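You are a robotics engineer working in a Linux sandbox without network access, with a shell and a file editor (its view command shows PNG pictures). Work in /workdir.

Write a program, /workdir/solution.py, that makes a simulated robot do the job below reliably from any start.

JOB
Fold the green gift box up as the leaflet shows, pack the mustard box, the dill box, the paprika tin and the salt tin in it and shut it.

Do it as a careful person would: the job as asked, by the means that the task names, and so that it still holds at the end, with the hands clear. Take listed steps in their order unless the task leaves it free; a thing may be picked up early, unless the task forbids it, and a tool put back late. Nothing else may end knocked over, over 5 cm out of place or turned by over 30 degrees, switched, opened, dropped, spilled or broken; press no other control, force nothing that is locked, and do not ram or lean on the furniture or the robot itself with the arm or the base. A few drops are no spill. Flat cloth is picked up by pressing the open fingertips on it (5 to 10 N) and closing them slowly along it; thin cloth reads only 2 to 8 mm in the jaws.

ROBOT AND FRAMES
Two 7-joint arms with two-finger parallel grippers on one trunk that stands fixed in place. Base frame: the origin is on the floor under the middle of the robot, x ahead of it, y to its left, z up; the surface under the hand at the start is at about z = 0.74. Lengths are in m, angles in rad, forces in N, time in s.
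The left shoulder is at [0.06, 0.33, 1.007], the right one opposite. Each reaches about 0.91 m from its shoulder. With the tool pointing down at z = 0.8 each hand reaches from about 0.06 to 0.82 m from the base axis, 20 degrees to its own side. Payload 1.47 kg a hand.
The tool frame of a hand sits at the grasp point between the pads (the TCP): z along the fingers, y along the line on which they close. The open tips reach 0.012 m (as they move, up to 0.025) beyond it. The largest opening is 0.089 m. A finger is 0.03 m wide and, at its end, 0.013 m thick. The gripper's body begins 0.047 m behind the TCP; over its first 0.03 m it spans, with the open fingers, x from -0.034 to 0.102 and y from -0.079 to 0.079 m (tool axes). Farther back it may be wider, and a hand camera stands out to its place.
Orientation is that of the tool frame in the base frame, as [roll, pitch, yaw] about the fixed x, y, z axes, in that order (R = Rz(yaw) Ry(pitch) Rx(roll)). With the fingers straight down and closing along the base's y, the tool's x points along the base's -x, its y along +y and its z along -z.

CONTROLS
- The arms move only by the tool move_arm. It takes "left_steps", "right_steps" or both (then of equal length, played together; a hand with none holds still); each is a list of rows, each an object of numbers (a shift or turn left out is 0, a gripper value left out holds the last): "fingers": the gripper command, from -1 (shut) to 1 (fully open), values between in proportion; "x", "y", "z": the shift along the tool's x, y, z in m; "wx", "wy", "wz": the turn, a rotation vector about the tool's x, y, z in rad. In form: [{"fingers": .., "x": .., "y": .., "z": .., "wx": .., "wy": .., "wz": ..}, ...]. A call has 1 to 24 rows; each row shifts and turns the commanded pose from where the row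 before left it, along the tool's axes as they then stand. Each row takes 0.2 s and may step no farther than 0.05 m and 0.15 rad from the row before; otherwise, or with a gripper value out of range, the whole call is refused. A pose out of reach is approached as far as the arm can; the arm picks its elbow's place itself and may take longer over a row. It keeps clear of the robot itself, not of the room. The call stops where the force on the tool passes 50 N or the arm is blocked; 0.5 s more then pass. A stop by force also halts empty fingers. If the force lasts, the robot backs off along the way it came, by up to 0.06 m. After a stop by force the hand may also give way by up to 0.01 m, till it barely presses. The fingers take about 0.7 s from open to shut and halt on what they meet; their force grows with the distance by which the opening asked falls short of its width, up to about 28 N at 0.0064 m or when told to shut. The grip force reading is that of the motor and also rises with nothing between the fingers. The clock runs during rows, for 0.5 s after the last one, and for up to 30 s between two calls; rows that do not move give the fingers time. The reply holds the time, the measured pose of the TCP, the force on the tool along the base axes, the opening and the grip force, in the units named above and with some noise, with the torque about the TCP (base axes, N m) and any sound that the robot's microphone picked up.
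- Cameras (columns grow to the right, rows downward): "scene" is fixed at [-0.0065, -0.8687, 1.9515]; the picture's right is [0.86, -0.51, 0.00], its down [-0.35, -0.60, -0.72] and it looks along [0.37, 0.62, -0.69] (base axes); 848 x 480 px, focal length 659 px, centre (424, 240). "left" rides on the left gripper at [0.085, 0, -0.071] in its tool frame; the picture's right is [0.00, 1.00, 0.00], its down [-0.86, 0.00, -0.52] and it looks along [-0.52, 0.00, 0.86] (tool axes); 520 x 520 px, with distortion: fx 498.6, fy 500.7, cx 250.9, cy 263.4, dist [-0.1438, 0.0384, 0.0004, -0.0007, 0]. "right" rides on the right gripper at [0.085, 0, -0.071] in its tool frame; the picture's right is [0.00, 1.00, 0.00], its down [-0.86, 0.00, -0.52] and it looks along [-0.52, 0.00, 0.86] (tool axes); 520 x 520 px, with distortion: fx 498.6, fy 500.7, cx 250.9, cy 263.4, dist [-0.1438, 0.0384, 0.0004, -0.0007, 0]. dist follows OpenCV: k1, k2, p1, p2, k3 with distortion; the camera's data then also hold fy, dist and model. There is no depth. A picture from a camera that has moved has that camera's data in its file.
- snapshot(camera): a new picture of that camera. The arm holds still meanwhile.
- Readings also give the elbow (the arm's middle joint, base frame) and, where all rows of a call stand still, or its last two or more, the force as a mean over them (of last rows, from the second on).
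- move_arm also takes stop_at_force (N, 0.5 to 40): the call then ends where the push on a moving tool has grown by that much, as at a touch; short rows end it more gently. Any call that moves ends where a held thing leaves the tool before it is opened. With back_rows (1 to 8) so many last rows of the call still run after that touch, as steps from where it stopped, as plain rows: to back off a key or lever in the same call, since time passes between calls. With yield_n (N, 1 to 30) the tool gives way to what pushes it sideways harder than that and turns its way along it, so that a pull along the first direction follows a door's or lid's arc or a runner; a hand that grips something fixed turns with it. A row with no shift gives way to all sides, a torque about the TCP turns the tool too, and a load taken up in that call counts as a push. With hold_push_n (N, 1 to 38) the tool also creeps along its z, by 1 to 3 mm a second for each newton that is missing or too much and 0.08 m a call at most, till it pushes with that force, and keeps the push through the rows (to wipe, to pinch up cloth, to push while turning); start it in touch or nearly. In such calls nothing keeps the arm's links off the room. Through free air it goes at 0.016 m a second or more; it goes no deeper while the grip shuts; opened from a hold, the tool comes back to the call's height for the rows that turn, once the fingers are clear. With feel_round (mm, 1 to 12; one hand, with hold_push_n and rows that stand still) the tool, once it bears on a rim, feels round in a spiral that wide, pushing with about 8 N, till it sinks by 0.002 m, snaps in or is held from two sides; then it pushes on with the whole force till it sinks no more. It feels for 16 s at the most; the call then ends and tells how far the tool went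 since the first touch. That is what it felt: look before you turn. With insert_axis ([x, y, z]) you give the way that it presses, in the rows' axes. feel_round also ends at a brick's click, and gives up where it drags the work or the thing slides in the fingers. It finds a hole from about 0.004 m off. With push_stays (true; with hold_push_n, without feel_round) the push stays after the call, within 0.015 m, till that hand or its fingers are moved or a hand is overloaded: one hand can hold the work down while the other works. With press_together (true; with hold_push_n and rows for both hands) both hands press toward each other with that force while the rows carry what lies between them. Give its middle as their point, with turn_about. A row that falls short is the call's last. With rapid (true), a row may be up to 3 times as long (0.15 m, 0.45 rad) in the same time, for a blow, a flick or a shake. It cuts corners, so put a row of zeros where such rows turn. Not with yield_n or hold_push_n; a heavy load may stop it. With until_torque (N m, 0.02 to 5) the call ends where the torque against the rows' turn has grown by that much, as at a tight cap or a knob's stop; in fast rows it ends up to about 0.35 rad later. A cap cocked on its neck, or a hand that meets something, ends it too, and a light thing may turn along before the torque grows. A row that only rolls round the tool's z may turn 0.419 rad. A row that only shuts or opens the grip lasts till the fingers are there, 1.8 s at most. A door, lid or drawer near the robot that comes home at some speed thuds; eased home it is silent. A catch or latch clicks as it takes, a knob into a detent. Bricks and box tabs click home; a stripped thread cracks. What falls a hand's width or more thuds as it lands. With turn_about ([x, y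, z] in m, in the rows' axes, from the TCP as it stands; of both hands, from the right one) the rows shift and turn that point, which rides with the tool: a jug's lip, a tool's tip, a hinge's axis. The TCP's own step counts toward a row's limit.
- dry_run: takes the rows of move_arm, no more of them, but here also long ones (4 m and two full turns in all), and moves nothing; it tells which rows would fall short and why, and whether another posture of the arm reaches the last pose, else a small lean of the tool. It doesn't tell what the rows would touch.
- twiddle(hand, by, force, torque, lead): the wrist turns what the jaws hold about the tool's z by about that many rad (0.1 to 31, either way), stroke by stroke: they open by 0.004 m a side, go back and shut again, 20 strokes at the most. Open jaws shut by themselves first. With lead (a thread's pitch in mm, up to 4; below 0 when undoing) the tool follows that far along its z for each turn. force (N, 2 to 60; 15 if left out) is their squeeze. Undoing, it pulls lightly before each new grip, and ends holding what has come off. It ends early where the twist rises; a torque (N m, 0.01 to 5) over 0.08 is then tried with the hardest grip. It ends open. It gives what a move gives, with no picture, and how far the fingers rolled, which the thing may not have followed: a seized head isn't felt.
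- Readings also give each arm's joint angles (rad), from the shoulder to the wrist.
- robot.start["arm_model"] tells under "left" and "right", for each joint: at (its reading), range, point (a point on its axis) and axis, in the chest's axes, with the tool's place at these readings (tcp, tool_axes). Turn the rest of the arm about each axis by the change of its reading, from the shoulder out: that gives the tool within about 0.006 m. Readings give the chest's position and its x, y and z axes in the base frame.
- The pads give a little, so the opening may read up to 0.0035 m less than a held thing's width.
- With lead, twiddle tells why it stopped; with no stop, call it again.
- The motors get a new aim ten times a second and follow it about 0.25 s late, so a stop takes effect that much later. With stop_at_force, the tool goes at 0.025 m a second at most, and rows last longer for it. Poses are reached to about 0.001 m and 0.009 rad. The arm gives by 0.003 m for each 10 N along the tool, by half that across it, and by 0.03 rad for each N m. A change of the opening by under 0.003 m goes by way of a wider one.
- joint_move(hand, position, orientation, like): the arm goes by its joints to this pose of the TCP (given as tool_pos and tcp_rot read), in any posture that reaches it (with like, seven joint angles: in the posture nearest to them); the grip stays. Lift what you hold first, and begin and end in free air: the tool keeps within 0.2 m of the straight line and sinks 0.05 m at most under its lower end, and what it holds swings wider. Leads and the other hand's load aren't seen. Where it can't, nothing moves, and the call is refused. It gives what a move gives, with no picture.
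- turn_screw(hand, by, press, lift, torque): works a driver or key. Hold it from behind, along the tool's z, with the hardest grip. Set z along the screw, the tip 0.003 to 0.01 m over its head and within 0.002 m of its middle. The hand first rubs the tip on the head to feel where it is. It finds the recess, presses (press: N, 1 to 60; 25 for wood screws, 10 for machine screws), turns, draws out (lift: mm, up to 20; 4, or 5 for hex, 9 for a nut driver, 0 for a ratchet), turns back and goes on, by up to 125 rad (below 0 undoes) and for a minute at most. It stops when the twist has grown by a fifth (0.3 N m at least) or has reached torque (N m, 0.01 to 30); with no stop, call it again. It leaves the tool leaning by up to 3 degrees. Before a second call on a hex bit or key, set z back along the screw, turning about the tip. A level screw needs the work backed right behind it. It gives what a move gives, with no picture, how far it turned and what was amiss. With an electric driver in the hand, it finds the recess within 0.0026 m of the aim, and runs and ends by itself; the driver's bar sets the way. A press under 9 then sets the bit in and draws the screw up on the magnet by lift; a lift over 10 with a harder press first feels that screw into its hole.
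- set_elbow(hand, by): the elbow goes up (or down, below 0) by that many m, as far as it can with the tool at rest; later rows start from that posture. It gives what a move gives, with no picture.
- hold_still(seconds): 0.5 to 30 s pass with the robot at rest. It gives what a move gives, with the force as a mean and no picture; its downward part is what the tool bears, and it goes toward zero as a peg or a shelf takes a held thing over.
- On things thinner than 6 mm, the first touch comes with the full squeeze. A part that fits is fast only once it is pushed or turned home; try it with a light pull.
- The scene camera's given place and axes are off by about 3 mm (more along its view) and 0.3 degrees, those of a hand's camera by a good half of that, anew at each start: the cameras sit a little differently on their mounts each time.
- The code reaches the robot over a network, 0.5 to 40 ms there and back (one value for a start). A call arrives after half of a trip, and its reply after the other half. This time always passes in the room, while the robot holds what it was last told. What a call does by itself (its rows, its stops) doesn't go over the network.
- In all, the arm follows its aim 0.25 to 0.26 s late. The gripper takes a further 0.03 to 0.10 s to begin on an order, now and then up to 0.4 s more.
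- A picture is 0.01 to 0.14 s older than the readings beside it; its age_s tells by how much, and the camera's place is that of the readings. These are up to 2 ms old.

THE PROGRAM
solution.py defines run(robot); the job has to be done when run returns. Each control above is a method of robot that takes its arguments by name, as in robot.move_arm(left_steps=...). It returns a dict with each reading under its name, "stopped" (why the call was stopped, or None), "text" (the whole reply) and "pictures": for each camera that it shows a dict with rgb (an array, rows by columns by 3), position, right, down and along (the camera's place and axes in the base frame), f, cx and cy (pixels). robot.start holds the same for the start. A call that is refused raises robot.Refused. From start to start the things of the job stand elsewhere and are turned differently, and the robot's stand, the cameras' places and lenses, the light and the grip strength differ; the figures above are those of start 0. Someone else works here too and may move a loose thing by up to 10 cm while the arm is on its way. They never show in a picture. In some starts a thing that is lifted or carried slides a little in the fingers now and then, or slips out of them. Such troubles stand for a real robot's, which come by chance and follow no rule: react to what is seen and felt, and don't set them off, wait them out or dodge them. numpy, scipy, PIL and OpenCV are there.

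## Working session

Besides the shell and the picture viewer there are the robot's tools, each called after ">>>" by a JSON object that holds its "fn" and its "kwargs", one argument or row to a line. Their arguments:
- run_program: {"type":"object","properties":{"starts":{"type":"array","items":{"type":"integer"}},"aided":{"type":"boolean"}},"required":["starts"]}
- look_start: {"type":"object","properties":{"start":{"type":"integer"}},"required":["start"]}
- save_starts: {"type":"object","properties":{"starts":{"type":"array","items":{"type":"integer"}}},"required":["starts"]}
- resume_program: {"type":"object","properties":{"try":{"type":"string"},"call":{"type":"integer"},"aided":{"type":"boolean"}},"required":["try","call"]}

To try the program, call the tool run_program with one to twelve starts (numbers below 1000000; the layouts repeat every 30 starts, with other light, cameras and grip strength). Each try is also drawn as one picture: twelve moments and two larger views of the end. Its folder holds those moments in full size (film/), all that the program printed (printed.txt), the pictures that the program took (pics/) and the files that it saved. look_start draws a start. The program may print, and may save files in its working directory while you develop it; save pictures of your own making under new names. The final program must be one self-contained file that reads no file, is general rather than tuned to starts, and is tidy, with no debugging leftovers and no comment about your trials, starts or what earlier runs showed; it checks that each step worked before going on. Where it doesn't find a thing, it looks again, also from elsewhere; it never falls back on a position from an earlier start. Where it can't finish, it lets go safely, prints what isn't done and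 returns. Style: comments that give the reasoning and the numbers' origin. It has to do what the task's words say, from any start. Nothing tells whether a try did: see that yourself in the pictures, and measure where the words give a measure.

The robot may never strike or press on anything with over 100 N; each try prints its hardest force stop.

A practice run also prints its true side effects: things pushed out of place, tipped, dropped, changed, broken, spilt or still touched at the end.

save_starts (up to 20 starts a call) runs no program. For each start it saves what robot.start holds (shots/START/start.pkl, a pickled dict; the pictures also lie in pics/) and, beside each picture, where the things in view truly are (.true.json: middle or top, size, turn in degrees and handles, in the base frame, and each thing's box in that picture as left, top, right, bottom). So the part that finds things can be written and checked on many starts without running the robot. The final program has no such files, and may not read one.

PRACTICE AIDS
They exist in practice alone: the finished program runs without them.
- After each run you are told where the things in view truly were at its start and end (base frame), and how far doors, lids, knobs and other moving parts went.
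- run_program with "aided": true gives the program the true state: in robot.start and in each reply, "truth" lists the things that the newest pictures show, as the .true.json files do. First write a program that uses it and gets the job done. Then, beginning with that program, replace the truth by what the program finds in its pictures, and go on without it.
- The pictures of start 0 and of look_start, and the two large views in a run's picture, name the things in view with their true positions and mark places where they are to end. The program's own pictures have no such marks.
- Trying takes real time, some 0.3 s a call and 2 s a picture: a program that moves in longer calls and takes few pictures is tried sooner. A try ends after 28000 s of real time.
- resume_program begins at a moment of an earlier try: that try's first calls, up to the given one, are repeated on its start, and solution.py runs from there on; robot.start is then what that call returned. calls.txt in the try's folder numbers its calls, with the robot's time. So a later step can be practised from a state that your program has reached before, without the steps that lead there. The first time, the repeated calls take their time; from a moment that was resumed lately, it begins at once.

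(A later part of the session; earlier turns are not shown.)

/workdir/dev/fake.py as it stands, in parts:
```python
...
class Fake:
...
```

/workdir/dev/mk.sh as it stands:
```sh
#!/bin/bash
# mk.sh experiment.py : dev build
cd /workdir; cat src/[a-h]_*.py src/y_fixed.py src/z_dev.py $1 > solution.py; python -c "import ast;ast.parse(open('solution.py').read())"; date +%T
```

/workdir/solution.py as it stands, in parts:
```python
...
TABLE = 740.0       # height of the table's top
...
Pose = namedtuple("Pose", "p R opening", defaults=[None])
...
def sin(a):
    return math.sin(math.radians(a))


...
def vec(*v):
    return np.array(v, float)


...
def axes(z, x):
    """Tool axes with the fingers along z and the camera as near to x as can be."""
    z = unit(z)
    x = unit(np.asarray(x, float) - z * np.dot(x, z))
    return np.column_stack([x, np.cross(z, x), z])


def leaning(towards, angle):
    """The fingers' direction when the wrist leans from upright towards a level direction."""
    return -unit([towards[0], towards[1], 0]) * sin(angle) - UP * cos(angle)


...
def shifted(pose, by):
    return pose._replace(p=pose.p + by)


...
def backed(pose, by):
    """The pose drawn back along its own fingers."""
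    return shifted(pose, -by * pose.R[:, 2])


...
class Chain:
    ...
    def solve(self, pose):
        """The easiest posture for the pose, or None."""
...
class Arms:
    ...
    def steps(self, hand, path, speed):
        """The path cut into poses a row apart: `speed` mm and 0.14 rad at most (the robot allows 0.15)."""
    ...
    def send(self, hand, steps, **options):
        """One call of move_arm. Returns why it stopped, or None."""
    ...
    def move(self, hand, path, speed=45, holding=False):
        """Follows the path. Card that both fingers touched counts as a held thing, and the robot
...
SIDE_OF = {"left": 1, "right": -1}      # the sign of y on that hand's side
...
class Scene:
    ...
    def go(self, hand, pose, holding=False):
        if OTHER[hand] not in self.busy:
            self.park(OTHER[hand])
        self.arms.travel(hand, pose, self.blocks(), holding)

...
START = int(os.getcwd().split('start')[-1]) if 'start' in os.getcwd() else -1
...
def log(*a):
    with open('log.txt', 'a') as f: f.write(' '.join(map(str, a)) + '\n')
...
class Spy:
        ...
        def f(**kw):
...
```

>>> {"fn": "run_program", "kwargs": {
  "starts": [0,16,20,29],
  "aided": true
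}}

```text
start 0: the program ran to its end; ended at 287 s after 123 calls; force stops 1, the hardest at 50 N; side effects: none; picture: runs/029_start0/film.png
truly, at the start (base frame, m): green gift box middle [0.528, 0.245, 0.741], turned -97.0 degrees; mustard box middle [0.737, -0.185, 0.753], turned -148.0 degrees; green gift box inside top [0.532, 0.244, 0.743], turned -97.0 degrees; dill box middle [0.595, -0.175, 0.753], turned -148.0 degrees; paprika tin middle [0.631, -0.242, 0.753], turned -157.0 degrees; salt tin middle [0.7, -0.118, 0.753], turned -157.0 degrees; red napkin middle [0.566, -0.646, 0.762]; green gift box front wall middle [0.442, 0.256, 0.741], turned to 0.0 degrees (shut 90.0, open 0.0); green gift box right front ear middle [0.427, 0.137, 0.741], turned to -0.0 degrees (shut 90.0, open 0.0); green gift box right outer wall middle [0.511, 0.117, 0.741], turned to -0.0 degrees (shut 90.0, open 0.0); green gift box right wall top middle [0.507, 0.083, 0.741], turned to 0.0 degrees (shut 90.0, open 0.0); green gift box left front ear middle [0.458, 0.375, 0.741], turned to -0.0 degrees (shut 90.0, open 0.0); green gift box right inner wall middle [0.502, 0.05, 0.741], turned to 0.0 degrees (shut 90.0, open 0.0); green gift box back wall middle [0.614, 0.234, 0.741], turned to -0.0 degrees (shut 90.0, open 0.0); green gift box right back ear middle [0.597, 0.115, 0.741], turned to 0.0 degrees (shut 90.0, open 0.0); green gift box left outer wall middle [0.544, 0.373, 0.741], turned to -0.0 degrees (shut 90.0, open 0.0)
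truly, at the end (base frame, m): green gift box middle [0.566, 0.243, 0.741], turned -113.0 degrees; mustard box middle [0.737, -0.185, 0.753], turned -148.0 degrees; green gift box inside top [0.57, 0.241, 0.743], turned -113.0 degrees; paprika tin middle [0.631, -0.242, 0.753], turned -157.0 degrees; green gift box left front ear middle [0.533, 0.387, 0.742], turned to 0.1 degrees (shut 90.0, open 0.0); green gift box front wall middle [0.486, 0.277, 0.742], turned to 0.0 degrees (shut 90.0, open 0.0); green gift box left outer wall middle [0.616, 0.362, 0.742], turned to 0.1 degrees (shut 90.0, open 0.0); green gift box left wall top middle [0.629, 0.393, 0.742], turned to -0.0 degrees (shut 90.0, open 0.0); green gift box left inner wall middle [0.642, 0.424, 0.742], turned to -0.1 degrees (shut 90.0, open 0.0); green gift box right front ear middle [0.441, 0.166, 0.742], turned to 0.0 degrees (shut 90.0, open 0.0); green gift box left back ear middle [0.691, 0.32, 0.742], turned to 0.4 degrees (shut 90.0, open 0.0)
truly, parts that move: green gift box front wall turns from 90 (shut) to 0 (open) degrees: 0 at the start, 0 to 6.6 on the way, 0 at the end; green gift box right front ear turns from 90 (shut) to 0 (open) degrees: -0 at the start, -0 to -0 on the way, 0 at the end; green gift box right outer wall turns from 90 (shut) to 0 (open) degrees: -0 at the start, -0 to 0.1 on the way, 0 at the end; green gift box right wall top turns from 90 (shut) to 0 (open) degrees: 0 at the start, 0 to 0 on the way, 0 at the end; green gift box left front ear turns from 90 (shut) to 0 (open) degrees: -0 at the start, -0 to 0.1 on the way, 0.1 at the end; green gift box right inner wall turns from 90 (shut) to 0 (open) degrees: 0 at the start, 0 to 0 on the way, 0 at the end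; green gift box back wall turns from 90 (shut) to 0 (open) degrees: -0 at the start, -0 to 0.2 on the way, 0 at the end; green gift box right back ear turns from 90 (shut) to 0 (open) degrees: 0 at the start, 0 to 0.1 on the way, 0.1 at the end
Stopped, as it did not come out as it should. Not done: raise the front wall, lift the back wall, crease the back wall, fold in the left ears, fold in the right ears, lift the right side wall, roll the right side wall over the ears, lift the left side wall, roll the left side wall over the ears, pack the mustard box, pack the dill box, pack the paprika tin, pack the salt tin, bend the lid's wings and tuck flap, shut the lid.

start 16: the program ran to its end; ended at 325 s after 124 calls; force stops 0; side effects: none; picture: runs/029_start16/film.png
truly, at the start (base frame, m): green gift box middle [0.526, 0.138, 0.741], turned 35.0 degrees; mustard box middle [0.627, -0.094, 0.753], turned -41.0 degrees; green gift box inside top [0.524, 0.141, 0.743], turned 35.0 degrees; dill box middle [0.66, -0.232, 0.753], turned -41.0 degrees; paprika tin middle [0.713, -0.178, 0.753], turned -50.0 degrees; salt tin middle [0.574, -0.148, 0.753], turned -50.0 degrees; green gift box left back ear middle [0.379, 0.138, 0.741], turned to 0.0 degrees (shut 90.0, open 0.0); green gift box back wall middle [0.476, 0.209, 0.741], turned to -0.0 degrees (shut 90.0, open 0.0); green gift box left outer wall middle [0.421, 0.063, 0.741], turned to -0.0 degrees (shut 90.0, open 0.0); green gift box left lid wing middle [0.337, 0.216, 0.741], turned to -0.0 degrees (shut 90.0, open 0.0); green gift box lid middle [0.426, 0.279, 0.741], turned to -0.0 degrees (shut 90.0, open 0.0); green gift box left wall top middle [0.393, 0.044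, 0.741], turned to -0.0 degrees (shut 90.0, open 0.0); green gift box left inner wall middle [0.366, 0.024, 0.741], turned to -0.0 degrees (shut 90.0, open 0.0); green gift box left front ear middle [0.478, -0.001, 0.741], turned to -0.0 degrees (shut 90.0, open 0.0); green gift box front wall middle [0.576, 0.067, 0.741], turned to 0.0 degrees (shut 90.0, open 0.0); green gift box right back ear middle [0.574, 0.277, 0.741], turned to 0.0 degrees (shut 90.0, open 0.0)
truly, at the end (base frame, m): green gift box middle [0.522, 0.159, 0.741], turned 18.0 degrees; mustard box middle [0.627, -0.094, 0.753], turned -41.0 degrees; green gift box inside top [0.521, 0.163, 0.743], turned 18.0 degrees; dill box middle [0.66, -0.232, 0.753], turned -41.0 degrees; paprika tin middle [0.713, -0.178, 0.753], turned -50.0 degrees; salt tin middle [0.574, -0.148, 0.753], turned -50.0 degrees; green gift box tuck flap middle [0.445, 0.401, 0.742], turned to 0.0 degrees (shut 90.0, open 0.0); green gift box lid middle [0.47, 0.323, 0.742], turned to -0.2 degrees (shut 90.0, open 0.0); green gift box left lid wing middle [0.366, 0.291, 0.742], turned to -0.0 degrees (shut 90.0, open 0.0); green gift box right lid wing middle [0.574, 0.357, 0.742], turned to -0.0 degrees (shut 90.0, open 0.0); green gift box back wall middle [0.496, 0.242, 0.742], turned to 0.2 degrees (shut 90.0, open 0.0); green gift box left back ear middle [0.382, 0.204, 0.742], turned to 0.0 degrees (shut 90.0, open 0.0); green gift box right back ear middle [0.611, 0.276, 0.742], turned to 0.1 degrees (shut 90.0, open 0.0); green gift box left outer wall middle [0.399, 0.12, 0.742], turned to 0.6 degrees (shut 90.0, open 0.0); green gift box left wall top middle [0.367, 0.11, 0.742], turned to -0.1 degrees (shut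 90.0, open 0.0)
truly, parts that move: green gift box left back ear turns from 90 (shut) to 0 (open) degrees: 0 at the start, 0 to 0 on the way, 0 at the end; green gift box back wall turns from 90 (shut) to 0 (open) degrees: -0 at the start, -0 to 0.2 on the way, 0.2 at the end; green gift box left outer wall turns from 90 (shut) to 0 (open) degrees: -0 at the start, -0 to 0.6 on the way, 0.6 at the end; green gift box left lid wing turns from 90 (shut) to 0 (open) degrees: -0 at the start, -0 to -0 on the way, -0 at the end; green gift box lid turns from 90 (shut) to 0 (open) degrees: -0 at the start, -0.2 to -0 on the way, -0.2 at the end; green gift box left wall top turns from 90 (shut) to 0 (open) degrees: -0 at the start, -0.1 to -0 on the way, -0.1 at the end; green gift box left inner wall turns from 90 (shut) to 0 (open) degrees: -0 at the start, -0 to -0 on the way, -0 at the end; green gift box left front ear turns from 90 (shut) to 0 (open) degrees: -0 at the start, -0 to -0 on the way, -0 at the end
Stopped, as it did not come out as it should. Not done: raise the front wall, lift the back wall, crease the back wall, fold in the left ears, fold in the right ears, lift the right side wall, roll the right side wall over the ears, lift the left side wall, roll the left side wall over the ears, pack the mustard box, pack the dill box, pack the paprika tin, pack the salt tin, bend the lid's wings and tuck flap, shut the lid.

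start 20: the program ran to its end; ended at 301 s after 124 calls; force stops 0; side effects: none; picture: runs/029_start20/film.png
truly, at the start (base frame, m): green gift box middle [0.603, 0.13, 0.741], turned -89.0 degrees; mustard box middle [0.643, -0.224, 0.753], turned -13.0 degrees; green gift box inside top [0.607, 0.13, 0.743], turned -89.0 degrees; dill box middle [0.738, -0.329, 0.753], turned -13.0 degrees; paprika tin middle [0.759, -0.256, 0.753], turned -22.0 degrees; salt tin middle [0.623, -0.297, 0.753], turned -22.0 degrees; green gift box front wall middle [0.516, 0.128, 0.741], turned to 0.0 degrees (shut 90.0, open 0.0); green gift box left front ear middle [0.515, 0.248, 0.741], turned to -0.0 degrees (shut 90.0, open 0.0); green gift box right front ear middle [0.519, 0.008, 0.741], turned to -0.0 degrees (shut 90.0, open 0.0); green gift box left outer wall middle [0.601, 0.259, 0.741], turned to -0.0 degrees (shut 90.0, open 0.0); green gift box right outer wall middle [0.605, 0.001, 0.741], turned to -0.0 degrees (shut 90.0, open 0.0); green gift box left wall top middle [0.6, 0.292, 0.741], turned to 0.0 degrees (shut 90.0, open 0.0); green gift box right wall top middle [0.606, -0.033, 0.741], turned to 0.0 degrees (shut 90.0, open 0.0); green gift box left inner wall middle [0.6, 0.326, 0.741], turned to 0.0 degrees (shut 90.0, open 0.0); green gift box back wall middle [0.69, 0.131, 0.741], turned to -0.0 degrees (shut 90.0, open 0.0); green gift box right inner wall middle [0.606, -0.067, 0.741], turned to 0.0 degrees (shut 90.0, open 0.0)
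truly, at the end (base frame, m): green gift box middle [0.645, 0.126, 0.742], turned -81.0 degrees; mustard box middle [0.643, -0.224, 0.753], turned -13.0 degrees; green gift box inside top [0.649, 0.126, 0.743], turned -81.0 degrees; dill box middle [0.738, -0.329, 0.753], turned -13.0 degrees; paprika tin middle [0.759, -0.256, 0.753], turned -22.0 degrees; salt tin middle [0.623, -0.297, 0.753], turned -22.0 degrees; green gift box left inner wall middle [0.615, 0.32, 0.742], turned to -0.1 degrees (shut 90.0, open 0.0); green gift box left front ear middle [0.542, 0.231, 0.742], turned to 0.0 degrees (shut 90.0, open 0.0); green gift box left wall top middle [0.62, 0.287, 0.742], turned to -0.0 degrees (shut 90.0, open 0.0); green gift box left outer wall middle [0.625, 0.253, 0.742], turned to 0.3 degrees (shut 90.0, open 0.0)
truly, parts that move: green gift box front wall turns from 90 (shut) to 0 (open) degrees: 0 at the start, 0 to 8.9 on the way, 0.4 at the end; green gift box left front ear turns from 90 (shut) to 0 (open) degrees: -0 at the start, -0 to -0 on the way, 0 at the end; green gift box right front ear turns from 90 (shut) to 0 (open) degrees: -0 at the start, -0 to -0 on the way, 0 at the end; green gift box left outer wall turns from 90 (shut) to 0 (open) degrees: -0 at the start, -0 to 0.5 on the way, 0.3 at the end; green gift box right outer wall turns from 90 (shut) to 0 (open) degrees: -0 at the start, -0 to 0.2 on the way, 0.1 at the end; green gift box left wall top turns from 90 (shut) to 0 (open) degrees: 0 at the start, 0 to 0 on the way, -0 at the end; green gift box right wall top turns from 90 (shut) to 0 (open) degrees: 0 at the start, 0 to 0 on the way, -0 at the end; green gift box left inner wall turns from 90 (shut) to 0 (open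) degrees: 0 at the start, -0.1 to 0 on the way, -0.1 at the end
Stopped, as it did not come out as it should. Not done: raise the front wall, lift the back wall, crease the back wall, fold in the left ears, fold in the right ears, lift the right side wall, roll the right side wall over the ears, lift the left side wall, roll the left side wall over the ears, pack the mustard box, pack the dill box, pack the paprika tin, pack the salt tin, bend the lid's wings and tuck flap, shut the lid.

start 29: the program ran to its end; ended at 302 s after 123 calls; force stops 0; side effects: none; picture: runs/029_start29/film.png
truly, at the start (base frame, m): green gift box middle [0.598, 0.102, 0.741], turned -66.0 degrees; mustard box middle [0.767, -0.253, 0.753], turned -123.0 degrees; green gift box inside top [0.601, 0.103, 0.743], turned -66.0 degrees; dill box middle [0.635, -0.306, 0.753], turned -123.0 degrees; paprika tin middle [0.697, -0.35, 0.753], turned -132.0 degrees; salt tin middle [0.706, -0.209, 0.753], turned -132.0 degrees; green gift box left back ear middle [0.627, 0.246, 0.741], turned to 0.0 degrees (shut 90.0, open 0.0); green gift box back wall middle [0.677, 0.137, 0.741], turned to -0.0 degrees (shut 90.0, open 0.0); green gift box left outer wall middle [0.545, 0.22, 0.741], turned to -0.0 degrees (shut 90.0, open 0.0); green gift box left lid wing middle [0.711, 0.272, 0.741], turned to 0.0 degrees (shut 90.0, open 0.0); green gift box left wall top middle [0.532, 0.25, 0.741], turned to 0.0 degrees (shut 90.0, open 0.0); green gift box lid middle [0.755, 0.172, 0.741], turned to -0.0 degrees (shut 90.0, open 0.0); green gift box left inner wall middle [0.518, 0.281, 0.741], turned to 0.0 degrees (shut 90.0, open 0.0); green gift box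 left front ear middle [0.471, 0.176, 0.741], turned to -0.0 degrees (shut 90.0, open 0.0); green gift box front wall middle [0.518, 0.066, 0.741], turned to 0.0 degrees (shut 90.0, open 0.0); green gift box tuck flap middle [0.83, 0.205, 0.741], turned to -0.0 degrees (shut 90.0, open 0.0)
truly, at the end (base frame, m): green gift box middle [0.648, 0.107, 0.741], turned -49.0 degrees; mustard box middle [0.767, -0.253, 0.753], turned -123.0 degrees; green gift box inside top [0.651, 0.11, 0.743], turned -49.0 degrees; dill box middle [0.635, -0.306, 0.753], turned -123.0 degrees; paprika tin middle [0.697, -0.35, 0.753], turned -132.0 degrees; salt tin middle [0.706, -0.209, 0.753], turned -132.0 degrees; green gift box left inner wall middle [0.519, 0.255, 0.742], turned to -0.0 degrees (shut 90.0, open 0.0); green gift box left wall top middle [0.541, 0.23, 0.742], turned to -0.0 degrees (shut 90.0, open 0.0); green gift box left outer wall middle [0.563, 0.205, 0.742], turned to 0.1 degrees (shut 90.0, open 0.0); green gift box left back ear middle [0.634, 0.254, 0.742], turned to 0.1 degrees (shut 90.0, open 0.0); green gift box left front ear middle [0.504, 0.142, 0.742], turned to 0.0 degrees (shut 90.0, open 0.0)
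truly, parts that move: green gift box left back ear turns from 90 (shut) to 0 (open) degrees: 0 at the start, 0 to 0.1 on the way, 0.1 at the end; green gift box back wall turns from 90 (shut) to 0 (open) degrees: -0 at the start, -0 to 0.2 on the way, 0.1 at the end; green gift box left outer wall turns from 90 (shut) to 0 (open) degrees: -0 at the start, -0 to 0.1 on the way, 0.1 at the end; green gift box left lid wing turns from 90 (shut) to 0 (open) degrees: 0 at the start, 0 to 0 on the way, 0 at the end; green gift box left wall top turns from 90 (shut) to 0 (open) degrees: 0 at the start, 0 to 0 on the way, -0 at the end; green gift box lid turns from 90 (shut) to 0 (open) degrees: -0 at the start, -0.2 to -0 on the way, -0.1 at the end; green gift box left inner wall turns from 90 (shut) to 0 (open) degrees: 0 at the start, 0 to 0 on the way, -0 at the end; green gift box left front ear turns from 90 (shut) to 0 (open) degrees: -0 at the start, -0 to -0 on the way, 0 at the end
Stopped, as it did not come out as it should. Not done: raise the front wall, lift the back wall, crease the back wall, fold in the left ears, fold in the right ears, lift the right side wall, roll the right side wall over the ears, lift the left side wall, roll the left side wall over the ears, pack the mustard box, pack the dill box, pack the paprika tin, pack the salt tin, bend the lid's wings and tuck flap, shut the lid.
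```

```bash
cd /workdir; for s in 20 0; do echo == $s; grep -v TEXT runs/029_start$s/log.txt | sed -n '/^BLANK/p;/^TRAY/p;/^STEP/,$p' | head -42 | cut -c1-130; done
```

```text
== 20
BLANK 602,130,-89 box 0,1,0,0 edge 435.0 [ 1.6  2.6 -4.7] [ 1.2 -1.2  0.8] cpu5
TRAY [ 690.8 -275.   165. ] m 0,1 d -1,1 p -1,0 s -1,0 cpu13
STEP raise the front wall call 18 cpu13
19 t57 move<travel:1158 r 566,-232,286 F 0,0,0 o89 H-1 box 0,1,0,0 
20 t60 move<travel:1158 l -65,43,56 F 0,0,0 o0 H0 box 0,1,0,0 
21 snap left picture_<reach 
22 t62 move<reach:1158 l -54,24,12 F 0,0,0 o0 H0 box 0,1,0,0 
23 t65 push<hold_down:1158 l -54,26,8 F -3,-13,31 o0 H0 box 1,2,0,0 
24 t71 move<travel:1159 r 40,-141,61 F 0,1,0 o0 H31 box 1,3,0,0 
25 snap right picture_<reach 
26 t72 move<reach:1159 r 40,-140,11 F 0,0,0 o0 H30 box 1,3,0,0 
27 t72 move<find_edge:1162 r 41,-140,5 F 0,0,0 o0 H31 box 1,3,0,0 
28 t74 touch<find_edge:1162 r 40,-140,0 F 1,0,0 o0 H30 box 1,3,0,0 
29 t76 push<find_edge:1162 r 40,-125,0 F 4,-10,6 o0 H29 box 1,7,1,0 
30 t77 push<lift_edge:1163 r 42,-120,7 F 4,-8,0 o0 H28 box 2,11,2,0 fw=6
31 t78 push<lift_edge:1163 r 40,-100,25 F 1,0,0 o0 H30 box 2,13,3,0 fw=-0
32 t80 move<act:1164 r 40,-136,24 F 0,0,0 o0 H29 box 2,13,3,0 
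33 t82 move<act:1166 r 40,-137,3 F 0,0,0 o0 H30 box 2,13,3,0 
34 t83 push<act:1167 r 40,-120,2 F 0,1,1 o0 H30 box 2,13,3,0 
35 t84 push<lift_edge:1168 r 40,-101,13 F 0,0,0 o0 H30 box 2,13,3,0 
36 t86 push<lift_edge:1168 r 40,-79,19 F 0,0,0 o0 H29 box 2,13,3,0 
37 t89 move<act:1169 r 39,-38,38 F 0,0,0 o0 H30 box 2,13,3,0 
38 t91 move<act:1171 r 41,-10,28 F 0,0,0 o0 H29 box 2,13,3,0 
39 t98 wait<press_down_to:1172 r 41,-10,28 F 0,1,-1 o0 H28 box 2,13,3,0 
40 t100 move<act:1173 r 42,-42,110 F 0,0,0 o0 H30 box 2,13,3,0 
41 t102 move<withdraw:1176 l -75,60,78 F -1,0,0 o0 H0 box 1,12,3,0 
42 t106 move<travel:0 l -313,-218,274 F 0,0,0 o0 H1 box 1,12,3,0 
43 t108 move<travel:0 r 19,79,346 F 0,0,1 o89 H1 box 1,12,3,0 
44 snap right picture_<look_at 
SURVEY 613,129,-86 box 0,1,0,0 fw=47(0) cpu1.2
VISION-ERR None {'front': 0.0}
45 t123 move<travel:1158 r 533,-212,307 F 0,1,1 o89 H0 box 0,0,0,0 
46 t124 move<travel:1158 r 551,-273,288 F 0,0,0 o89 H-1 box 0,0,0,0 
47 t128 move<travel:1158 l -64,42,57 F 0,0,0 o0 H0 box 0,0,0,0 
48 snap left picture_<reach 
49 t129 move<reach:1158 l -54,23,12 F 0,1,-1 o0 H-0 box 0,0,0,0 
50 t132 push<hold_down:1158 l -53,27,8 F -3,-8,30 o0 H0 box 1,3,0,0 
51 t138 move<travel:1159 r 42,-140,61 F -1,1,0 o0 H30 box 1,3,0,0 
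52 snap right picture_<reach 
53 t139 move<reach:1159 r 40,-140,11 F 1,0,0 o0 H30 box 1,3,0,0 
54 t140 move<find_edge:1162 r 40,-140,4 F 0,0,-1 o0 H29 box 1,3,0,0 
55 t142 touch<find_edge:1162 r 40,-140,0 F 0,0,0 o0 H30 box 1,3,0,0 
== 0
BLANK 529,244,-97 box -1,-1,0,0 edge 384.0 [ 1.2 -0.6  0.3] [-1.3  0.4 -4.6] cpu6
TRAY [ 666.5 -180.3   27. ] m -1,-1 d 0,-2 p 1,-1 s 0,-2 cpu13
STEP raise the front wall call 18 cpu13
19 t58 move<travel:1158 r 69,37,57 F 0,0,0 o0 H1 box -1,-1,0,0 
20 snap right picture_<reach 
21 t59 move<reach:1158 r 49,38,12 F 0,0,1 o0 H0 box -1,-1,0,0 
22 t62 push<hold_down:1158 r 46,41,9 F 10,-8,30 o0 H0 box -4,1,0,0 
23 t65 move<travel:1159 l -41,-141,63 F 1,-1,0 o0 H30 box -4,1,0,0 
24 snap left picture_<reach 
25 t66 move<reach:1159 l -41,-142,13 F 0,0,0 o0 H30 box -4,1,0,0 
26 t67 move<find_edge:1162 l -40,-142,5 F 0,0,0 o0 H29 box -4,1,0,0 
   STOP stopped in row 4 (left hand): the force on the tool passed its limit at 50 N (the readings are from 
27 t68 touch<find_edge:1162 l -40,-141,0 F 0,0,0 o0 H2 box -4,1,0,0 
28 t70 push<find_edge:1162 l -40,-120,0 F -1,-3,0 o0 H2 box -3,11,-2,0 
29 t72 push<lift_edge:1163 l -41,-106,11 F 0,0,0 o0 H3 box -3,17,-4,0 fw=1
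30 t73 push<lift_edge:1163 l -40,-84,21 F 0,0,0 o0 H2 box -3,17,-4,0 
31 t75 move<act:1164 l -40,-136,24 F 0,-1,0 o0 H3 box -3,17,-4,0 
32 t76 move<act:1166 l -40,-137,2 F 0,0,0 o0 H4 box -3,17,-4,0 
33 t77 push<act:1167 l -40,-120,2 F 0,0,0 o0 H3 box -3,17,-4,0 
34 t79 push<lift_edge:1168 l -40,-102,13 F 0,0,0 o0 H4 box -3,17,-4,0 
35 t80 push<lift_edge:1168 l -40,-86,21 F 0,1,0 o0 H4 box -3,17,-4,0 
36 t84 move<act:1169 l -41,-37,38 F -1,-1,1 o0 H4 box -3,17,-4,0 
37 t86 move<act:1171 l -38,-11,28 F 1,-1,0 o0 H3 box -3,17,-4,0 
38 t92 wait<press_down_to:1172 l -38,-11,28 F -1,0,0 o0 H4 box -3,17,-4,0 
39 t94 move<act:1173 l -39,-42,111 F 0,0,0 o0 H3 box -3,17,-4,0 
40 t95 move<withdraw:1176 r 86,30,99 F 0,0,1 o0 H0 box -3,17,-4,0 
41 t101 move<travel:0 r 698,-59,276 F 0,1,0 o0 H1 box -3,17,-4,0 
42 t103 move<travel:0 l -13,69,344 F 0,0,-1 o89 H0 box -3,17,-4,0 
43 snap left picture_<look_at 
SURVEY 547,245,-101 box 0,-1,0,0 fw=44(1) cpu0.9
VISION-ERR None {'front': 1.3}
44 t114 move<travel:1158 l -160,-202,288 F -1,0,1 o89 H-0 box 0,0,0,0 
45 t120 move<travel:1158 r 90,50,68 F 1,0,1 o0 H0 box 0,0,0,0 
46 t120 move<travel:1158 r 67,31,53 F 0,-1,0 o0 H0 box 0,0,0,0 
47 snap right picture_<reach 
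48 t122 move<reach:1158 r 49,40,9 F 0,0,-1 o0 H-0 box 0,0,0,0 
49 t125 push<hold_down:1158 r 44,43,8 F 9,-6,30 o0 H0 box -4,2,0,0 
50 t128 move<travel:1159 l -40,-139,61 F 0,0,0 o0 H31 box -4,2,0,0 
51 snap left picture_<reach 
52 t130 move<reach:1159 l -41,-141,13 F 1,0,0 o0 H30 box -4,2,0,0 
53 t130 move<find_edge:1162 l -40,-140,6 F 0,0,1 o0 H30 box -4,2,0,0 
54 t132 touch<find_edge:1162 l -41,-140,0 F 0,0,0 o0 H30 box -4,2,0,0 
```

```bash
cd /workdir && grep -n "" runs/021_start16/log.txt | head -5; cat runs/018_start16/log.txt | head -30 | cut -c1-130; sed -n '/def lift_edge/,/def /p;/def raise_front/,/^    def [a-z_]*back/p;/def find_edge/,/def get_under/p' dev/d_steps_old.py
```

```text
1:8 held l -33,21,9 e 0,0,26 F -6,8,26 o0 H0 box 0,-1,0,0 
2:10 table r 40,-140,0 e 0,0,0 F 0,1,0 o0 H29 box 0,-1,0,0 
3:11 edge r 40,-133,0 e 0,-8,0 F 1,-8,0 o0 H29 box 2,-1,0,0 
4:12 arc r 40,-132,11 e 0,-11,1 F 2,-12,-2 o0 H29 box 2,-1,1,0 fw=11
5:13 arc r 40,-126,29 e 0,-11,4 F 3,-12,1 o0 H30 box 2,-1,1,0 fw=28
8 held t29 l [-33.7  21.2   8.5] e [ 0.  0. 24.] F [-4.9  7.3 24. ] o0.2 j3 0.2 box [ 0 -1  1] 0 0 
10 table t32 r [  40.3 -140.1    0.1] e [0. 0. 0.] F [0.6 0.4 1.6] o0.1 j3 -0.6 box [ 0 -1  1] 0 0 
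11 edge t34 r [  39.6 -133.5    0.1] e [ 0.  -7.5  0. ] F [ 0.7 -7.5  1.3] o0.1 j3 -0.6 box [ 1 -2  1] 0 0 
12 arc t35 r [  39.8 -132.1   11.4] e [ -0.  -12.2   1.3] F [  3.3 -12.6  -2.3] o0.1 j3 -0.6 box [ 2 -1  1] 1 0 fw=11
13 arc t36 r [  40.4 -125.4   28.9] e [ -0.  -11.6   4.2] F [  1.5 -12.7   1.4] o0.1 j3 -0.7 box [ 1 -1  1] 1 0 fw=28
15 edge2 t40 r [  39.4 -132.3    5.4] e [ 0.  -4.6  0. ] F [ 0.3 -4.6  0.4] o0.1 j3 -0.6 box [ 2 -1  1] 1 0 fw=8
16 arc t41 r [  39.2 -128.5   20.4] e [-0.  -8.2  3.3] F [ 1.4 -9.4  0.2] o0.1 j3 -0.6 box [ 2 -1  1] 1 0 fw=23
17 arc t42 r [  39.3 -119.1   36.5] e [-0.  -8.1  6.4] F [  0.1 -10.6   3.2] o0.1 j3 -0.6 box [ 2 -1  1] 1 0 fw=40
18 90 t44 r [ 39.8 -72.4  49.1] e [0. 0. 0.] F [ 0.1 -3.3 -1.9] o0.1 j3 -0.6 box [ 2 -1  1] 1 0 fw=91
19 135 t46 r [ 39.5 -37.1  39.8] e [-0.5 -0.1  1.9] F [-1.7 -3.7  0.6] o0.1 j3 -0.6 box [ 2 -1  1] 1 0 fw=133
21 deeper t48 r [41.5 -6.9 36.6] e [ 1.3  2.4 11.6] F [-5.9 -1.8 12.4] o0.1 j3 -0.6 box [ 2 -1  1] 1 0 fw=145 rfe=-22 lfe=-22
22 deeper t49 r [41.6 -5.1 34.9] e [ 1.4  4.1 12. ] F [-5.8 -0.8 13.2] o0.1 j3 -0.6 box [ 2 -1  1] 1 0 fw=148 rfe=-28 lfe=-28
23 149 t55 r [42.  -4.4 33.2] e [ 1.8  4.8 10.3] F [-4.9  0.3 10.9] o0.1 j3 -0.6 box [ 2 -1  1] 1 0 fw=149 rfe=-38 lfe=-38
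24 rest t57 r [ 40.3 -39.  111.2] e [0.1 1.3 0.7] F [-0.   0.6  0.4] o0.1 j3 -0.6 box [ 2 -1  1] 1 0 fw=88 lfe=-18 rfe=-18
30 grip 2.8 t72 r [  0.5 -56.2  29.3] e [ 0.1 -0.1  0. ] F [ 0.  -0.1  0.2] o2.8 j3 -0.3 box [1 1 2] 0 0 fw=89 rfe=-18 lfe=-18
33 carried t76 r [ -0.  -56.9 101.5] e [-0.1 -0.4  0.1] F [-0.2 -0.6 -0.3] o45.0 j3 -0.5 box [0 0 2] 0 0 fw=88 rfe=-18 lfe=-18
38 held t89 r [ 1.8 10.   8.7] e [ 0.   0.  16.5] F [-5.6 -4.  16.5] o0.1 j3 -0.5 box [1 2 1] 0 0 fw=88 rfe=-18 lfe=-18
40 table t91 l [ -0.4 304.6   0.1] e [0. 0. 0.] F [-0.2  0.5  0.7] o45.9 j3 -0.2 box [1 2 1] 0 0 fw=88 rfe=-18 lfe=-18
41 edge t93 l [ -0.1 301.2   0.1] e [0.  2.4 0. ] F [0.2 2.5 0.1] o45.9 j3 -0.2 box [2 2 1] 0 0 fw=88 rfe=-18 lfe=-18
42 tilt t94 l [ -1.3 300.5  10.1] e [0.  2.6 0. ] F [ 0.   2.6 -0.2] o45.9 j3 -0.2 box [2 2 1] 0 0 fw=88 bw=2 l=2 rfe=-18 lfe=-18
43 over t96 l [  3.7 300.9   3.7] e [0.  2.6 0. ] F [ 0.1  2.6 -0.3] o45.9 j3 -0.2 box [2 2 1] 0 0 fw=88 bw=2 l=2 rfe=-18 lfe=-18
44 lean t98 l [  3.2 280.1  16.6] e [0.  1.6 0. ] F [-0.9  1.6 -0.2] o45.9 j3 0.1 box [2 1 1] 0 0 tf=2 fw=88 bw=6 l=6 rfe=-18 lfe=
45 under t99 l [ -0.7 263.   18.3] e [0. 0. 0.] F [-0.6  1.  -1.5] o45.9 j3 0.1 box [2 1 1] 0 0 tf=2 fw=88 bw=7 l=6 rfe=-18 lfe=-1
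46 top t103 l [  1.5  50.2 183.5] e [ 1.5  0.6 -0.1] F [ 0.1  1.5 -0.2] o45.9 j3 0.3 box [2 1 1] 0 0 tf=3 fw=88 bw=88 l=10 rfe=-18
47 rest t106 l [  0.3 270.5 146. ] e [ 0.2 -0.2 -1.3] F [-0.4  0.2  0.2] o45.9 j3 0.1 box [2 1 1] 0 0 fw=88 bw=36 tf=1 rfe=-18 lfe
52 grip 3.2 t119 l [ -0.7 184.3  93.7] e [-0.3  0.  -0.4] F [0.3 0.  0. ] o3.2 j3 0.0 box [0 0 2] 0 0 tf=0 l=1 bw=36 fw=88
53 upright t122 l [  2.2  56.4 158.9] e [ 1.3  0.1 -0.2] F [-1.   0.  -0.4] o3.2 j3 0.2 box [  3 -15   2] 0 0 tf=1 l=10 bw=78 fw=8
54 carried t127 l [  0.1  55.3 159.7] e [ 0.1 -0.7  0.2] F [ 0.3 -0.2  0.2] o3.2 j3 0.2 box [  1 -15   2] 0 1 tf=2 l=10 bw=78 fw=8
55 walk t129 l [ -0.5 -44.3 125.5] e [-0.6 -1.3  1.9] F [ 1.1 -1.2  3.8] o3.2 j3 0.9 box [ 1 -6  1] 0 0 tf=-1 l=16 fw=87 bw=117 lf
56 walk t131 l [ -0.    1.8 139.1] e [0.  0.6 9.5] F [-0.8 -2.2 15.7] o3.2 j3 -0.0 box [ 0 -2  1] 0 0 tf=-2 l=-43 bw=138 fw=87 lbe
    def find_edge(self, hand, flap, newtons, twist=0):
        """Sets the fingertips on the table beside the flap's 3 mm edge and pushes on that edge."""
        arms = self.arms
        above, below = (swung(flap.finger(flap.length + 8, w), np.zeros(3), UP, twist) for w in (5, -6))
        arms.move(hand, [above], 15)
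        arms.touch(hand, below)
        self.note("table", hand)
        arms.push(hand, [arms.aim[hand]] * 7, flap.inwards, newtons)
        self.note("edge", hand)

    def lift_edge(self, hand, flap, angles, newtons):
    def lift_edge(self, hand, flap, angles, newtons):
        """Takes the edge along its arc by friction, pushing it towards the crease all the while."""
        """Takes the edge along its arc by friction, pushing it towards the crease all the while."""
        arms = self.arms
        arms = self.arms


        def spoke(a):
        def spoke(a):
            return flap.length * (UP * sin(a) - flap.inwards * cos(a))

        for a0, a1 in zip(angles, angles[1:]):
            path = [shifted(arms.aim[hand], spoke(a) - spoke(a0)) for a in np.linspace(a0, a1, 5)[1:]]
            arms.push(hand, path, -unit(spoke((a0 + a1) / 2)), newtons)
            self.note("arc", hand)

    def get_under(self, hand, flap, newtons):
    def raise_front(self, worker, along, camera, holder, holding):
        arms = self.arms
        flap = Flap(self.box, -V, WALL, 0, along, camera)
        self.reach(worker, flap.finger(WALL + 6, 12))
        self.hold_down(holder, holding, 30)
        self.find_edge(worker, flap, 12)
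        self.lift_edge(worker, flap, (0, 12, 28), 12)
        arms.move(worker, [flap.finger(WALL + 3, 24), flap.finger(WALL + 4, 2)], 10)
        arms.push(worker, [arms.aim[worker]] * 5, flap.inwards, 8)
        self.note("edge2", worker)
        self.lift_edge(worker, flap, (14, 30, 46), 8)
        arms.move(worker, [flap.finger(25, 36), flap.finger(0, 46)], 8)
        self.note("90", worker)
        arms.move(worker, [flap.on(50, a) for a in (105, 120, 135)], 8)
        self.note("135", worker)
        arms.move(worker, [flap.finger(-52, 38), flap.finger(-62, 28)], 6)
        self.press_down_to(worker, flap.finger(-62, FW), 22)
        arms.wait(DWELL)
        self.note("149", worker)
        arms.move(worker, [flap.finger(-62, 50), flap.finger(-56, 70), flap.finger(-30, 110)], 12)
        self.fold("front", 87)
        self.note("rest", worker)

    def carry(self, hand, camera, places):
        arms = self.arms
        self.reach(hand, wall_grip(self.box, camera, 45), 60)
        self.note("grip %.1f" % arms.grip(hand, 0), hand)
        path, self.box = carried(self.box, places, lambda box: wall_grip(box, camera, 0))
        arms.move(hand, path, holding=True)
        arms.grip(hand, 45)
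        self.withdraw(hand)
        self.note("carried", hand)

    def raise_back(self):
```

```bash
cd /workdir && grep -h -A1 -B1 "STOP" runs/029_start0/log.txt | cut -c1-220 | head; grep -h TEXT runs/029_start0/log.txt | cut -c1-200; cat > dev/x6.py <<'EOF'
def experiment(spy):
    scene = Scene(spy); arms = scene.arms; out = []
    hand, spots = {4: ('left', [(500, 400), (690, 330), (600, 150)]), 13: ('right', [(500, -430), (700, -420), (620, 20)])}[START]
    for (x, y), lean in zip(spots * 2, (0, 0, 0, 25, 25, 25)):
        z = leaning(vec(0, SIDE_OF[hand], 0), lean); R = axes(z, U)
        tipz = TABLE + 3 + 8 * sin(lean) + 4
        pose = Pose(vec(x, y, tipz) - R[:, 2] * 24.5, R, 0)
        if arms.chains[hand].solve(pose) is None: continue
        scene.go(hand, backed(pose, 40)); arms.move(hand, [pose], 15); arms.move(hand, [pose])
        aim = arms.aim[hand]
        for d in ((0, 0, 0), (-3, 0, -14), (-6, 0, -26), (-11, 0, -26), (-6, 4, -26), (-6, -4, -26), (0, 0, 0)):
            goal = shifted(aim, vec(*d)); last = arms.aim[hand]
            arms.send(hand, arms.steps(hand, [goal], 4) + [goal] * 2); arms.aim[hand] = goal
            out.append((hand, goal.p, goal.R, {k: v for k, v in arms.reading.items() if k.startswith(hand)}))
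        arms.move(hand, [backed(pose, 60)])
    pickle.dump((out, spy.start['arm_model'], spy.start['chest position'], spy.start['chest axes']), open('c.pkl', 'wb'))
EOF
dev/mk.sh dev/x6.py; cat > dev/smoke_exp.py <<'EOF'
# runs the dev build's experiment on the kinematic stand-in
import sys,os; sys.path.insert(0,'/workdir/dev')
from fake import Fake
for a in sys.argv[1:]:
    d='/tmp/smoke_start'+a; os.makedirs(d,exist_ok=True); os.chdir(d); os.system('rm -f *')
    S={}; exec(compile(open('/workdir/solution.py').read(),'solution.py','exec'),S); f=Fake(S,int(a)%30); S['run'](f); print(a,'t',f.r['t']); os.system('grep FAILED log.txt')
EOF
OMP_NUM_THREADS=1 python dev/smoke_exp.py 4 13
```

```text
   TEXT stopped in row 4 (left hand): the force on the tool passed its limit at 50 N (the readings are from after the stop); the commanded pose is now the measured one
   STOP stopped in row 4 (left hand): the force on the tool passed its limit at 50 N (the readings are from 
27 t68 touch<find_edge:1162 l -40,-141,0 F 0,0,0 o0 H2 box -4,1,0,0 
   TEXT taken
   TEXT right joints allow a turn about the tool's z of: [4.189, -4.363]
   TEXT left joints allow a turn about the tool's z of: [2.618, -3.316]
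   TEXT right_still pressing with: 30
   TEXT stops so far: 1, the hardest at 50 N
   TEXT stopped in row 4 (left hand): the force on the tool passed its limit at 50 N (the readings are from after the stop); the commanded pose is now the measured one
   TEXT stopped in row 4 (left hand): the force on the tool changed by as much as was asked; the commanded pose now lies on the row's line, as far along as the tool got
15:06:23
4 t 101.80000000000058
13 t 104.70000000000063
```

View /workdir/runs/029_start0/film.png

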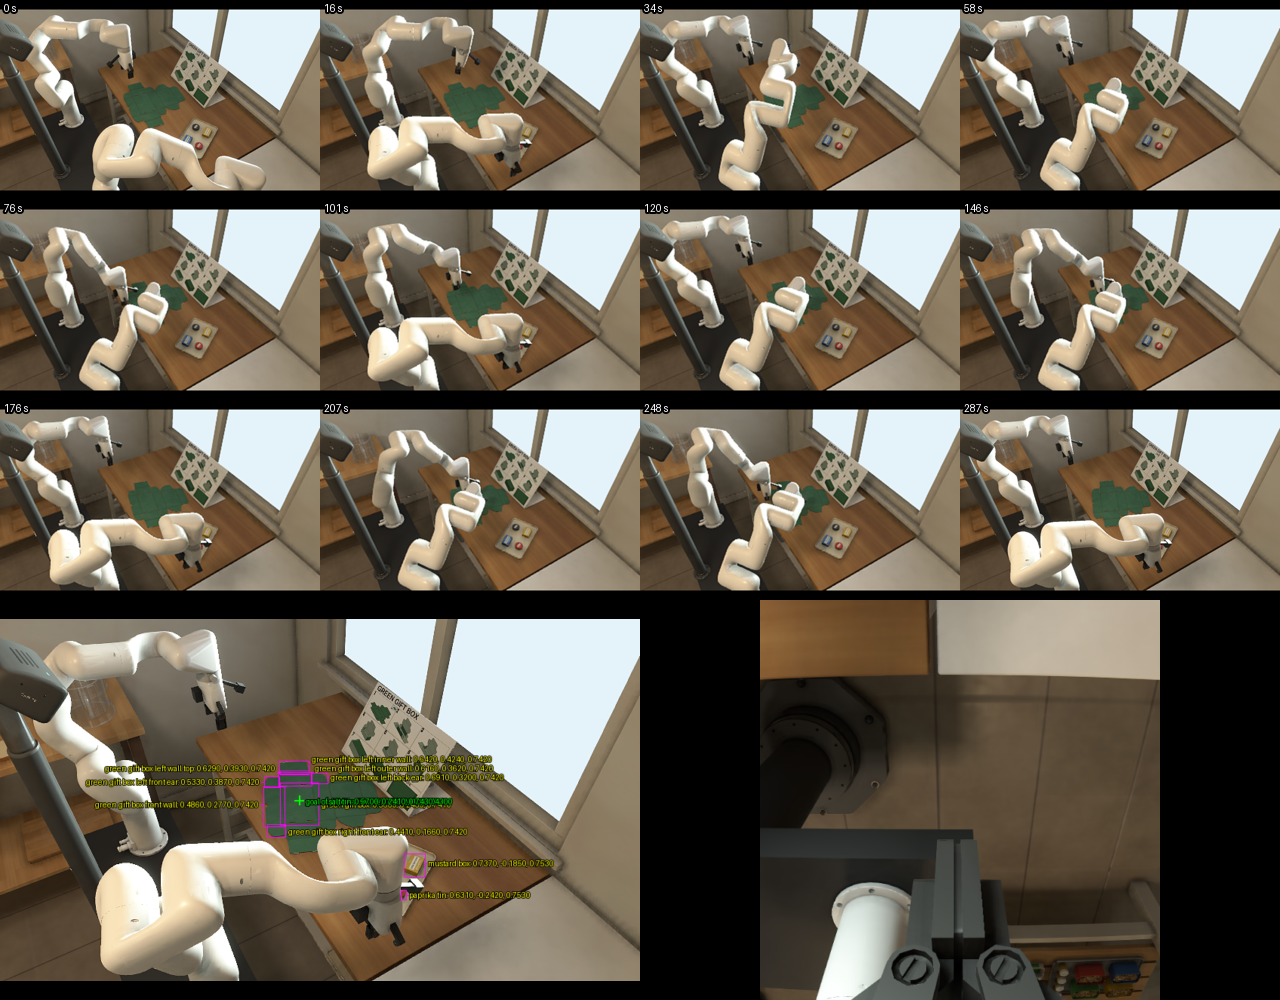

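>>> {"fn": "run_program", "kwargs": {
  "starts": [4,13]
}}

```text
start 4: the program ran to its end; ended at 105 s after 68 calls; force stops 0; side effects: none; picture: runs/030_start4/film.png
truly, at the start (base frame, m): green gift box middle [0.563, -0.05, 0.741], turned 47.0 degrees; mustard box middle [0.688, -0.418, 0.753], turned -125.0 degrees; green gift box inside top [0.56, -0.048, 0.743], turned 47.0 degrees; dill box middle [0.554, -0.465, 0.753], turned -125.0 degrees; paprika tin middle [0.613, -0.512, 0.753], turned -134.0 degrees; salt tin middle [0.628, -0.371, 0.753], turned -134.0 degrees; green gift box back wall middle [0.499, 0.009, 0.741], turned to -0.0 degrees (shut 90.0, open 0.0); green gift box lid middle [0.436, 0.067, 0.741], turned to -0.0 degrees (shut 90.0, open 0.0); green gift box right back ear middle [0.581, 0.096, 0.741], turned to 0.0 degrees (shut 90.0, open 0.0); green gift box right lid wing middle [0.51, 0.148, 0.741], turned to 0.0 degrees (shut 90.0, open 0.0); green gift box left back ear middle [0.419, -0.08, 0.741], turned to 0.0 degrees (shut 90.0, open 0.0); green gift box left lid wing middle [0.361, -0.013, 0.741], turned to 0.0 degrees (shut 90.0, open 0.0); green gift box right outer wall middle [0.65, 0.045, 0.741], turned to -0.0 degrees (shut 90.0, open 0.0); seasoning tray middle [0.621, -0.441, 0.746], turned -128.0 degrees; green gift box tuck flap middle [0.376, 0.122, 0.741], turned to -0.0 degrees (shut 90.0, open 0.0); green gift box left outer wall middle [0.475, -0.145, 0.741], turned to -0.0 degrees (shut 90.0, open 0.0)
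truly, at the end (base frame, m): green gift box middle [0.563, -0.05, 0.741], turned 47.0 degrees; mustard box middle [0.688, -0.418, 0.753], turned -125.0 degrees; green gift box inside top [0.56, -0.048, 0.743], turned 47.0 degrees; dill box middle [0.554, -0.465, 0.753], turned -125.0 degrees; paprika tin middle [0.613, -0.512, 0.753], turned -134.0 degrees; salt tin middle [0.628, -0.371, 0.753], turned -134.0 degrees; green gift box right back ear middle [0.581, 0.096, 0.741], turned to 0.0 degrees (shut 90.0, open 0.0); green gift box right lid wing middle [0.51, 0.148, 0.741], turned to 0.0 degrees (shut 90.0, open 0.0); green gift box right inner wall middle [0.696, 0.094, 0.741], turned to 0.0 degrees (shut 90.0, open 0.0); green gift box right wall top middle [0.673, 0.069, 0.741], turned to 0.0 degrees (shut 90.0, open 0.0); green gift box right outer wall middle [0.65, 0.045, 0.741], turned to -0.0 degrees (shut 90.0, open 0.0); green gift box lid middle [0.436, 0.067, 0.741], turned to -0.0 degrees (shut 90.0, open 0.0); green gift box back wall middle [0.499, 0.009, 0.741], turned to -0.0 degrees (shut 90.0, open 0.0); green gift box right front ear middle [0.707, -0.02, 0.741], turned to -0.0 degrees (shut 90.0, open 0.0); green gift box tuck flap middle [0.376, 0.122, 0.741], turned to -0.0 degrees (shut 90.0, open 0.0); green gift box front wall middle [0.627, -0.109, 0.741], turned to 0.0 degrees (shut 90.0, open 0.0)
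truly, parts that move: green gift box back wall turns from 90 (shut) to 0 (open) degrees: -0 at the start, -0 to -0 on the way, -0 at the end; green gift box lid turns from 90 (shut) to 0 (open) degrees: -0 at the start, -0 to -0 on the way, -0 at the end; green gift box right back ear turns from 90 (shut) to 0 (open) degrees: 0 at the start, 0 to 0 on the way, 0 at the end; green gift box right lid wing turns from 90 (shut) to 0 (open) degrees: 0 at the start, 0 to 0 on the way, 0 at the end; green gift box left back ear turns from 90 (shut) to 0 (open) degrees: 0 at the start, 0 to 0 on the way, 0 at the end; green gift box left lid wing turns from 90 (shut) to 0 (open) degrees: 0 at the start, 0 to 0 on the way, 0 at the end; green gift box right outer wall turns from 90 (shut) to 0 (open) degrees: -0 at the start, -0 to -0 on the way, -0 at the end; green gift box tuck flap turns from 90 (shut) to 0 (open) degrees: -0 at the start, -0 to -0 on the way, -0 at the end

start 13: the program ran to its end; ended at 108 s after 67 calls; force stops 0; side effects: none; picture: runs/030_start13/film.png
truly, at the start (base frame, m): green gift box middle [0.576, 0.347, 0.741], turned -111.0 degrees; mustard box middle [0.523, -0.257, 0.753], turned 98.0 degrees; green gift box inside top [0.579, 0.345, 0.743], turned -111.0 degrees; dill box middle [0.59, -0.132, 0.753], turned 98.0 degrees; paprika tin middle [0.514, -0.138, 0.753], turned 89.0 degrees; salt tin middle [0.599, -0.251, 0.753], turned 89.0 degrees; seasoning tray middle [0.557, -0.195, 0.746], turned 95.0 degrees; green gift box right front ear middle [0.453, 0.264, 0.741], turned to -0.0 degrees (shut 90.0, open 0.0); green gift box right inner wall middle [0.507, 0.163, 0.741], turned to 0.0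 degrees (shut 90.0, open 0.0); green gift box right wall top middle [0.518, 0.194, 0.741], turned to 0.0 degrees (shut 90.0, open 0.0); green gift box right outer wall middle [0.53, 0.226, 0.741], turned to -0.0 degrees (shut 90.0, open 0.0); green gift box right back ear middle [0.614, 0.204, 0.741], turned to 0.0 degrees (shut 90.0, open 0.0); green gift box front wall middle [0.494, 0.377, 0.741], turned to 0.0 degrees (shut 90.0, open 0.0); green gift box back wall middle [0.657, 0.316, 0.741], turned to -0.0 degrees (shut 90.0, open 0.0); green gift box right lid wing middle [0.699, 0.183, 0.741], turned to 0.0 degrees (shut 90.0, open 0.0); green gift box left front ear middle [0.537, 0.489, 0.741], turned to -0.0 degrees (shut 90.0, open 0.0)
truly, at the end (base frame, m): green gift box middle [0.576, 0.347, 0.741], turned -111.0 degrees; mustard box middle [0.523, -0.257, 0.753], turned 98.0 degrees; green gift box inside top [0.579, 0.345, 0.743], turned -111.0 degrees; paprika tin middle [0.514, -0.138, 0.753], turned 89.0 degrees; seasoning tray middle [0.557, -0.195, 0.746], turned 95.0 degrees; green gift box right inner wall middle [0.507, 0.163, 0.741], turned to 0.0 degrees (shut 90.0, open 0.0); green gift box right lid wing middle [0.699, 0.183, 0.741], turned to 0.0 degrees (shut 90.0, open 0.0); green gift box right back ear middle [0.614, 0.204, 0.741], turned to 0.0 degrees (shut 90.0, open 0.0); green gift box right wall top middle [0.518, 0.194, 0.741], turned to 0.0 degrees (shut 90.0, open 0.0); green gift box right outer wall middle [0.53, 0.226, 0.741], turned to -0.0 degrees (shut 90.0, open 0.0); green gift box front wall middle [0.494, 0.377, 0.741], turned to 0.0 degrees (shut 90.0, open 0.0); green gift box lid middle [0.737, 0.286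, 0.741], turned to -0.0 degrees (shut 90.0, open 0.0); green gift box right front ear middle [0.453, 0.264, 0.741], turned to -0.0 degrees (shut 90.0, open 0.0); green gift box left front ear middle [0.537, 0.489, 0.741], turned to -0.0 degrees (shut 90.0, open 0.0); green gift box back wall middle [0.657, 0.316, 0.741], turned to -0.0 degrees (shut 90.0, open 0.0); green gift box tuck flap middle [0.814, 0.257, 0.741], turned to -0.0 degrees (shut 90.0, open 0.0)
truly, parts that move: green gift box right front ear turns from 90 (shut) to 0 (open) degrees: -0 at the start, -0 to -0 on the way, -0 at the end; green gift box right inner wall turns from 90 (shut) to 0 (open) degrees: 0 at the start, 0 to 0 on the way, 0 at the end; green gift box right wall top turns from 90 (shut) to 0 (open) degrees: 0 at the start, 0 to 0 on the way, 0 at the end; green gift box right outer wall turns from 90 (shut) to 0 (open) degrees: -0 at the start, -0 to -0 on the way, -0 at the end; green gift box right back ear turns from 90 (shut) to 0 (open) degrees: 0 at the start, 0 to 0 on the way, 0 at the end; green gift box front wall turns from 90 (shut) to 0 (open) degrees: 0 at the start, 0 to 0 on the way, 0 at the end; green gift box back wall turns from 90 (shut) to 0 (open) degrees: -0 at the start, -0 to -0 on the way, -0 at the end; green gift box right lid wing turns from 90 (shut) to 0 (open) degrees: 0 at the start, 0 to 0 on the way, 0 at the end
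```

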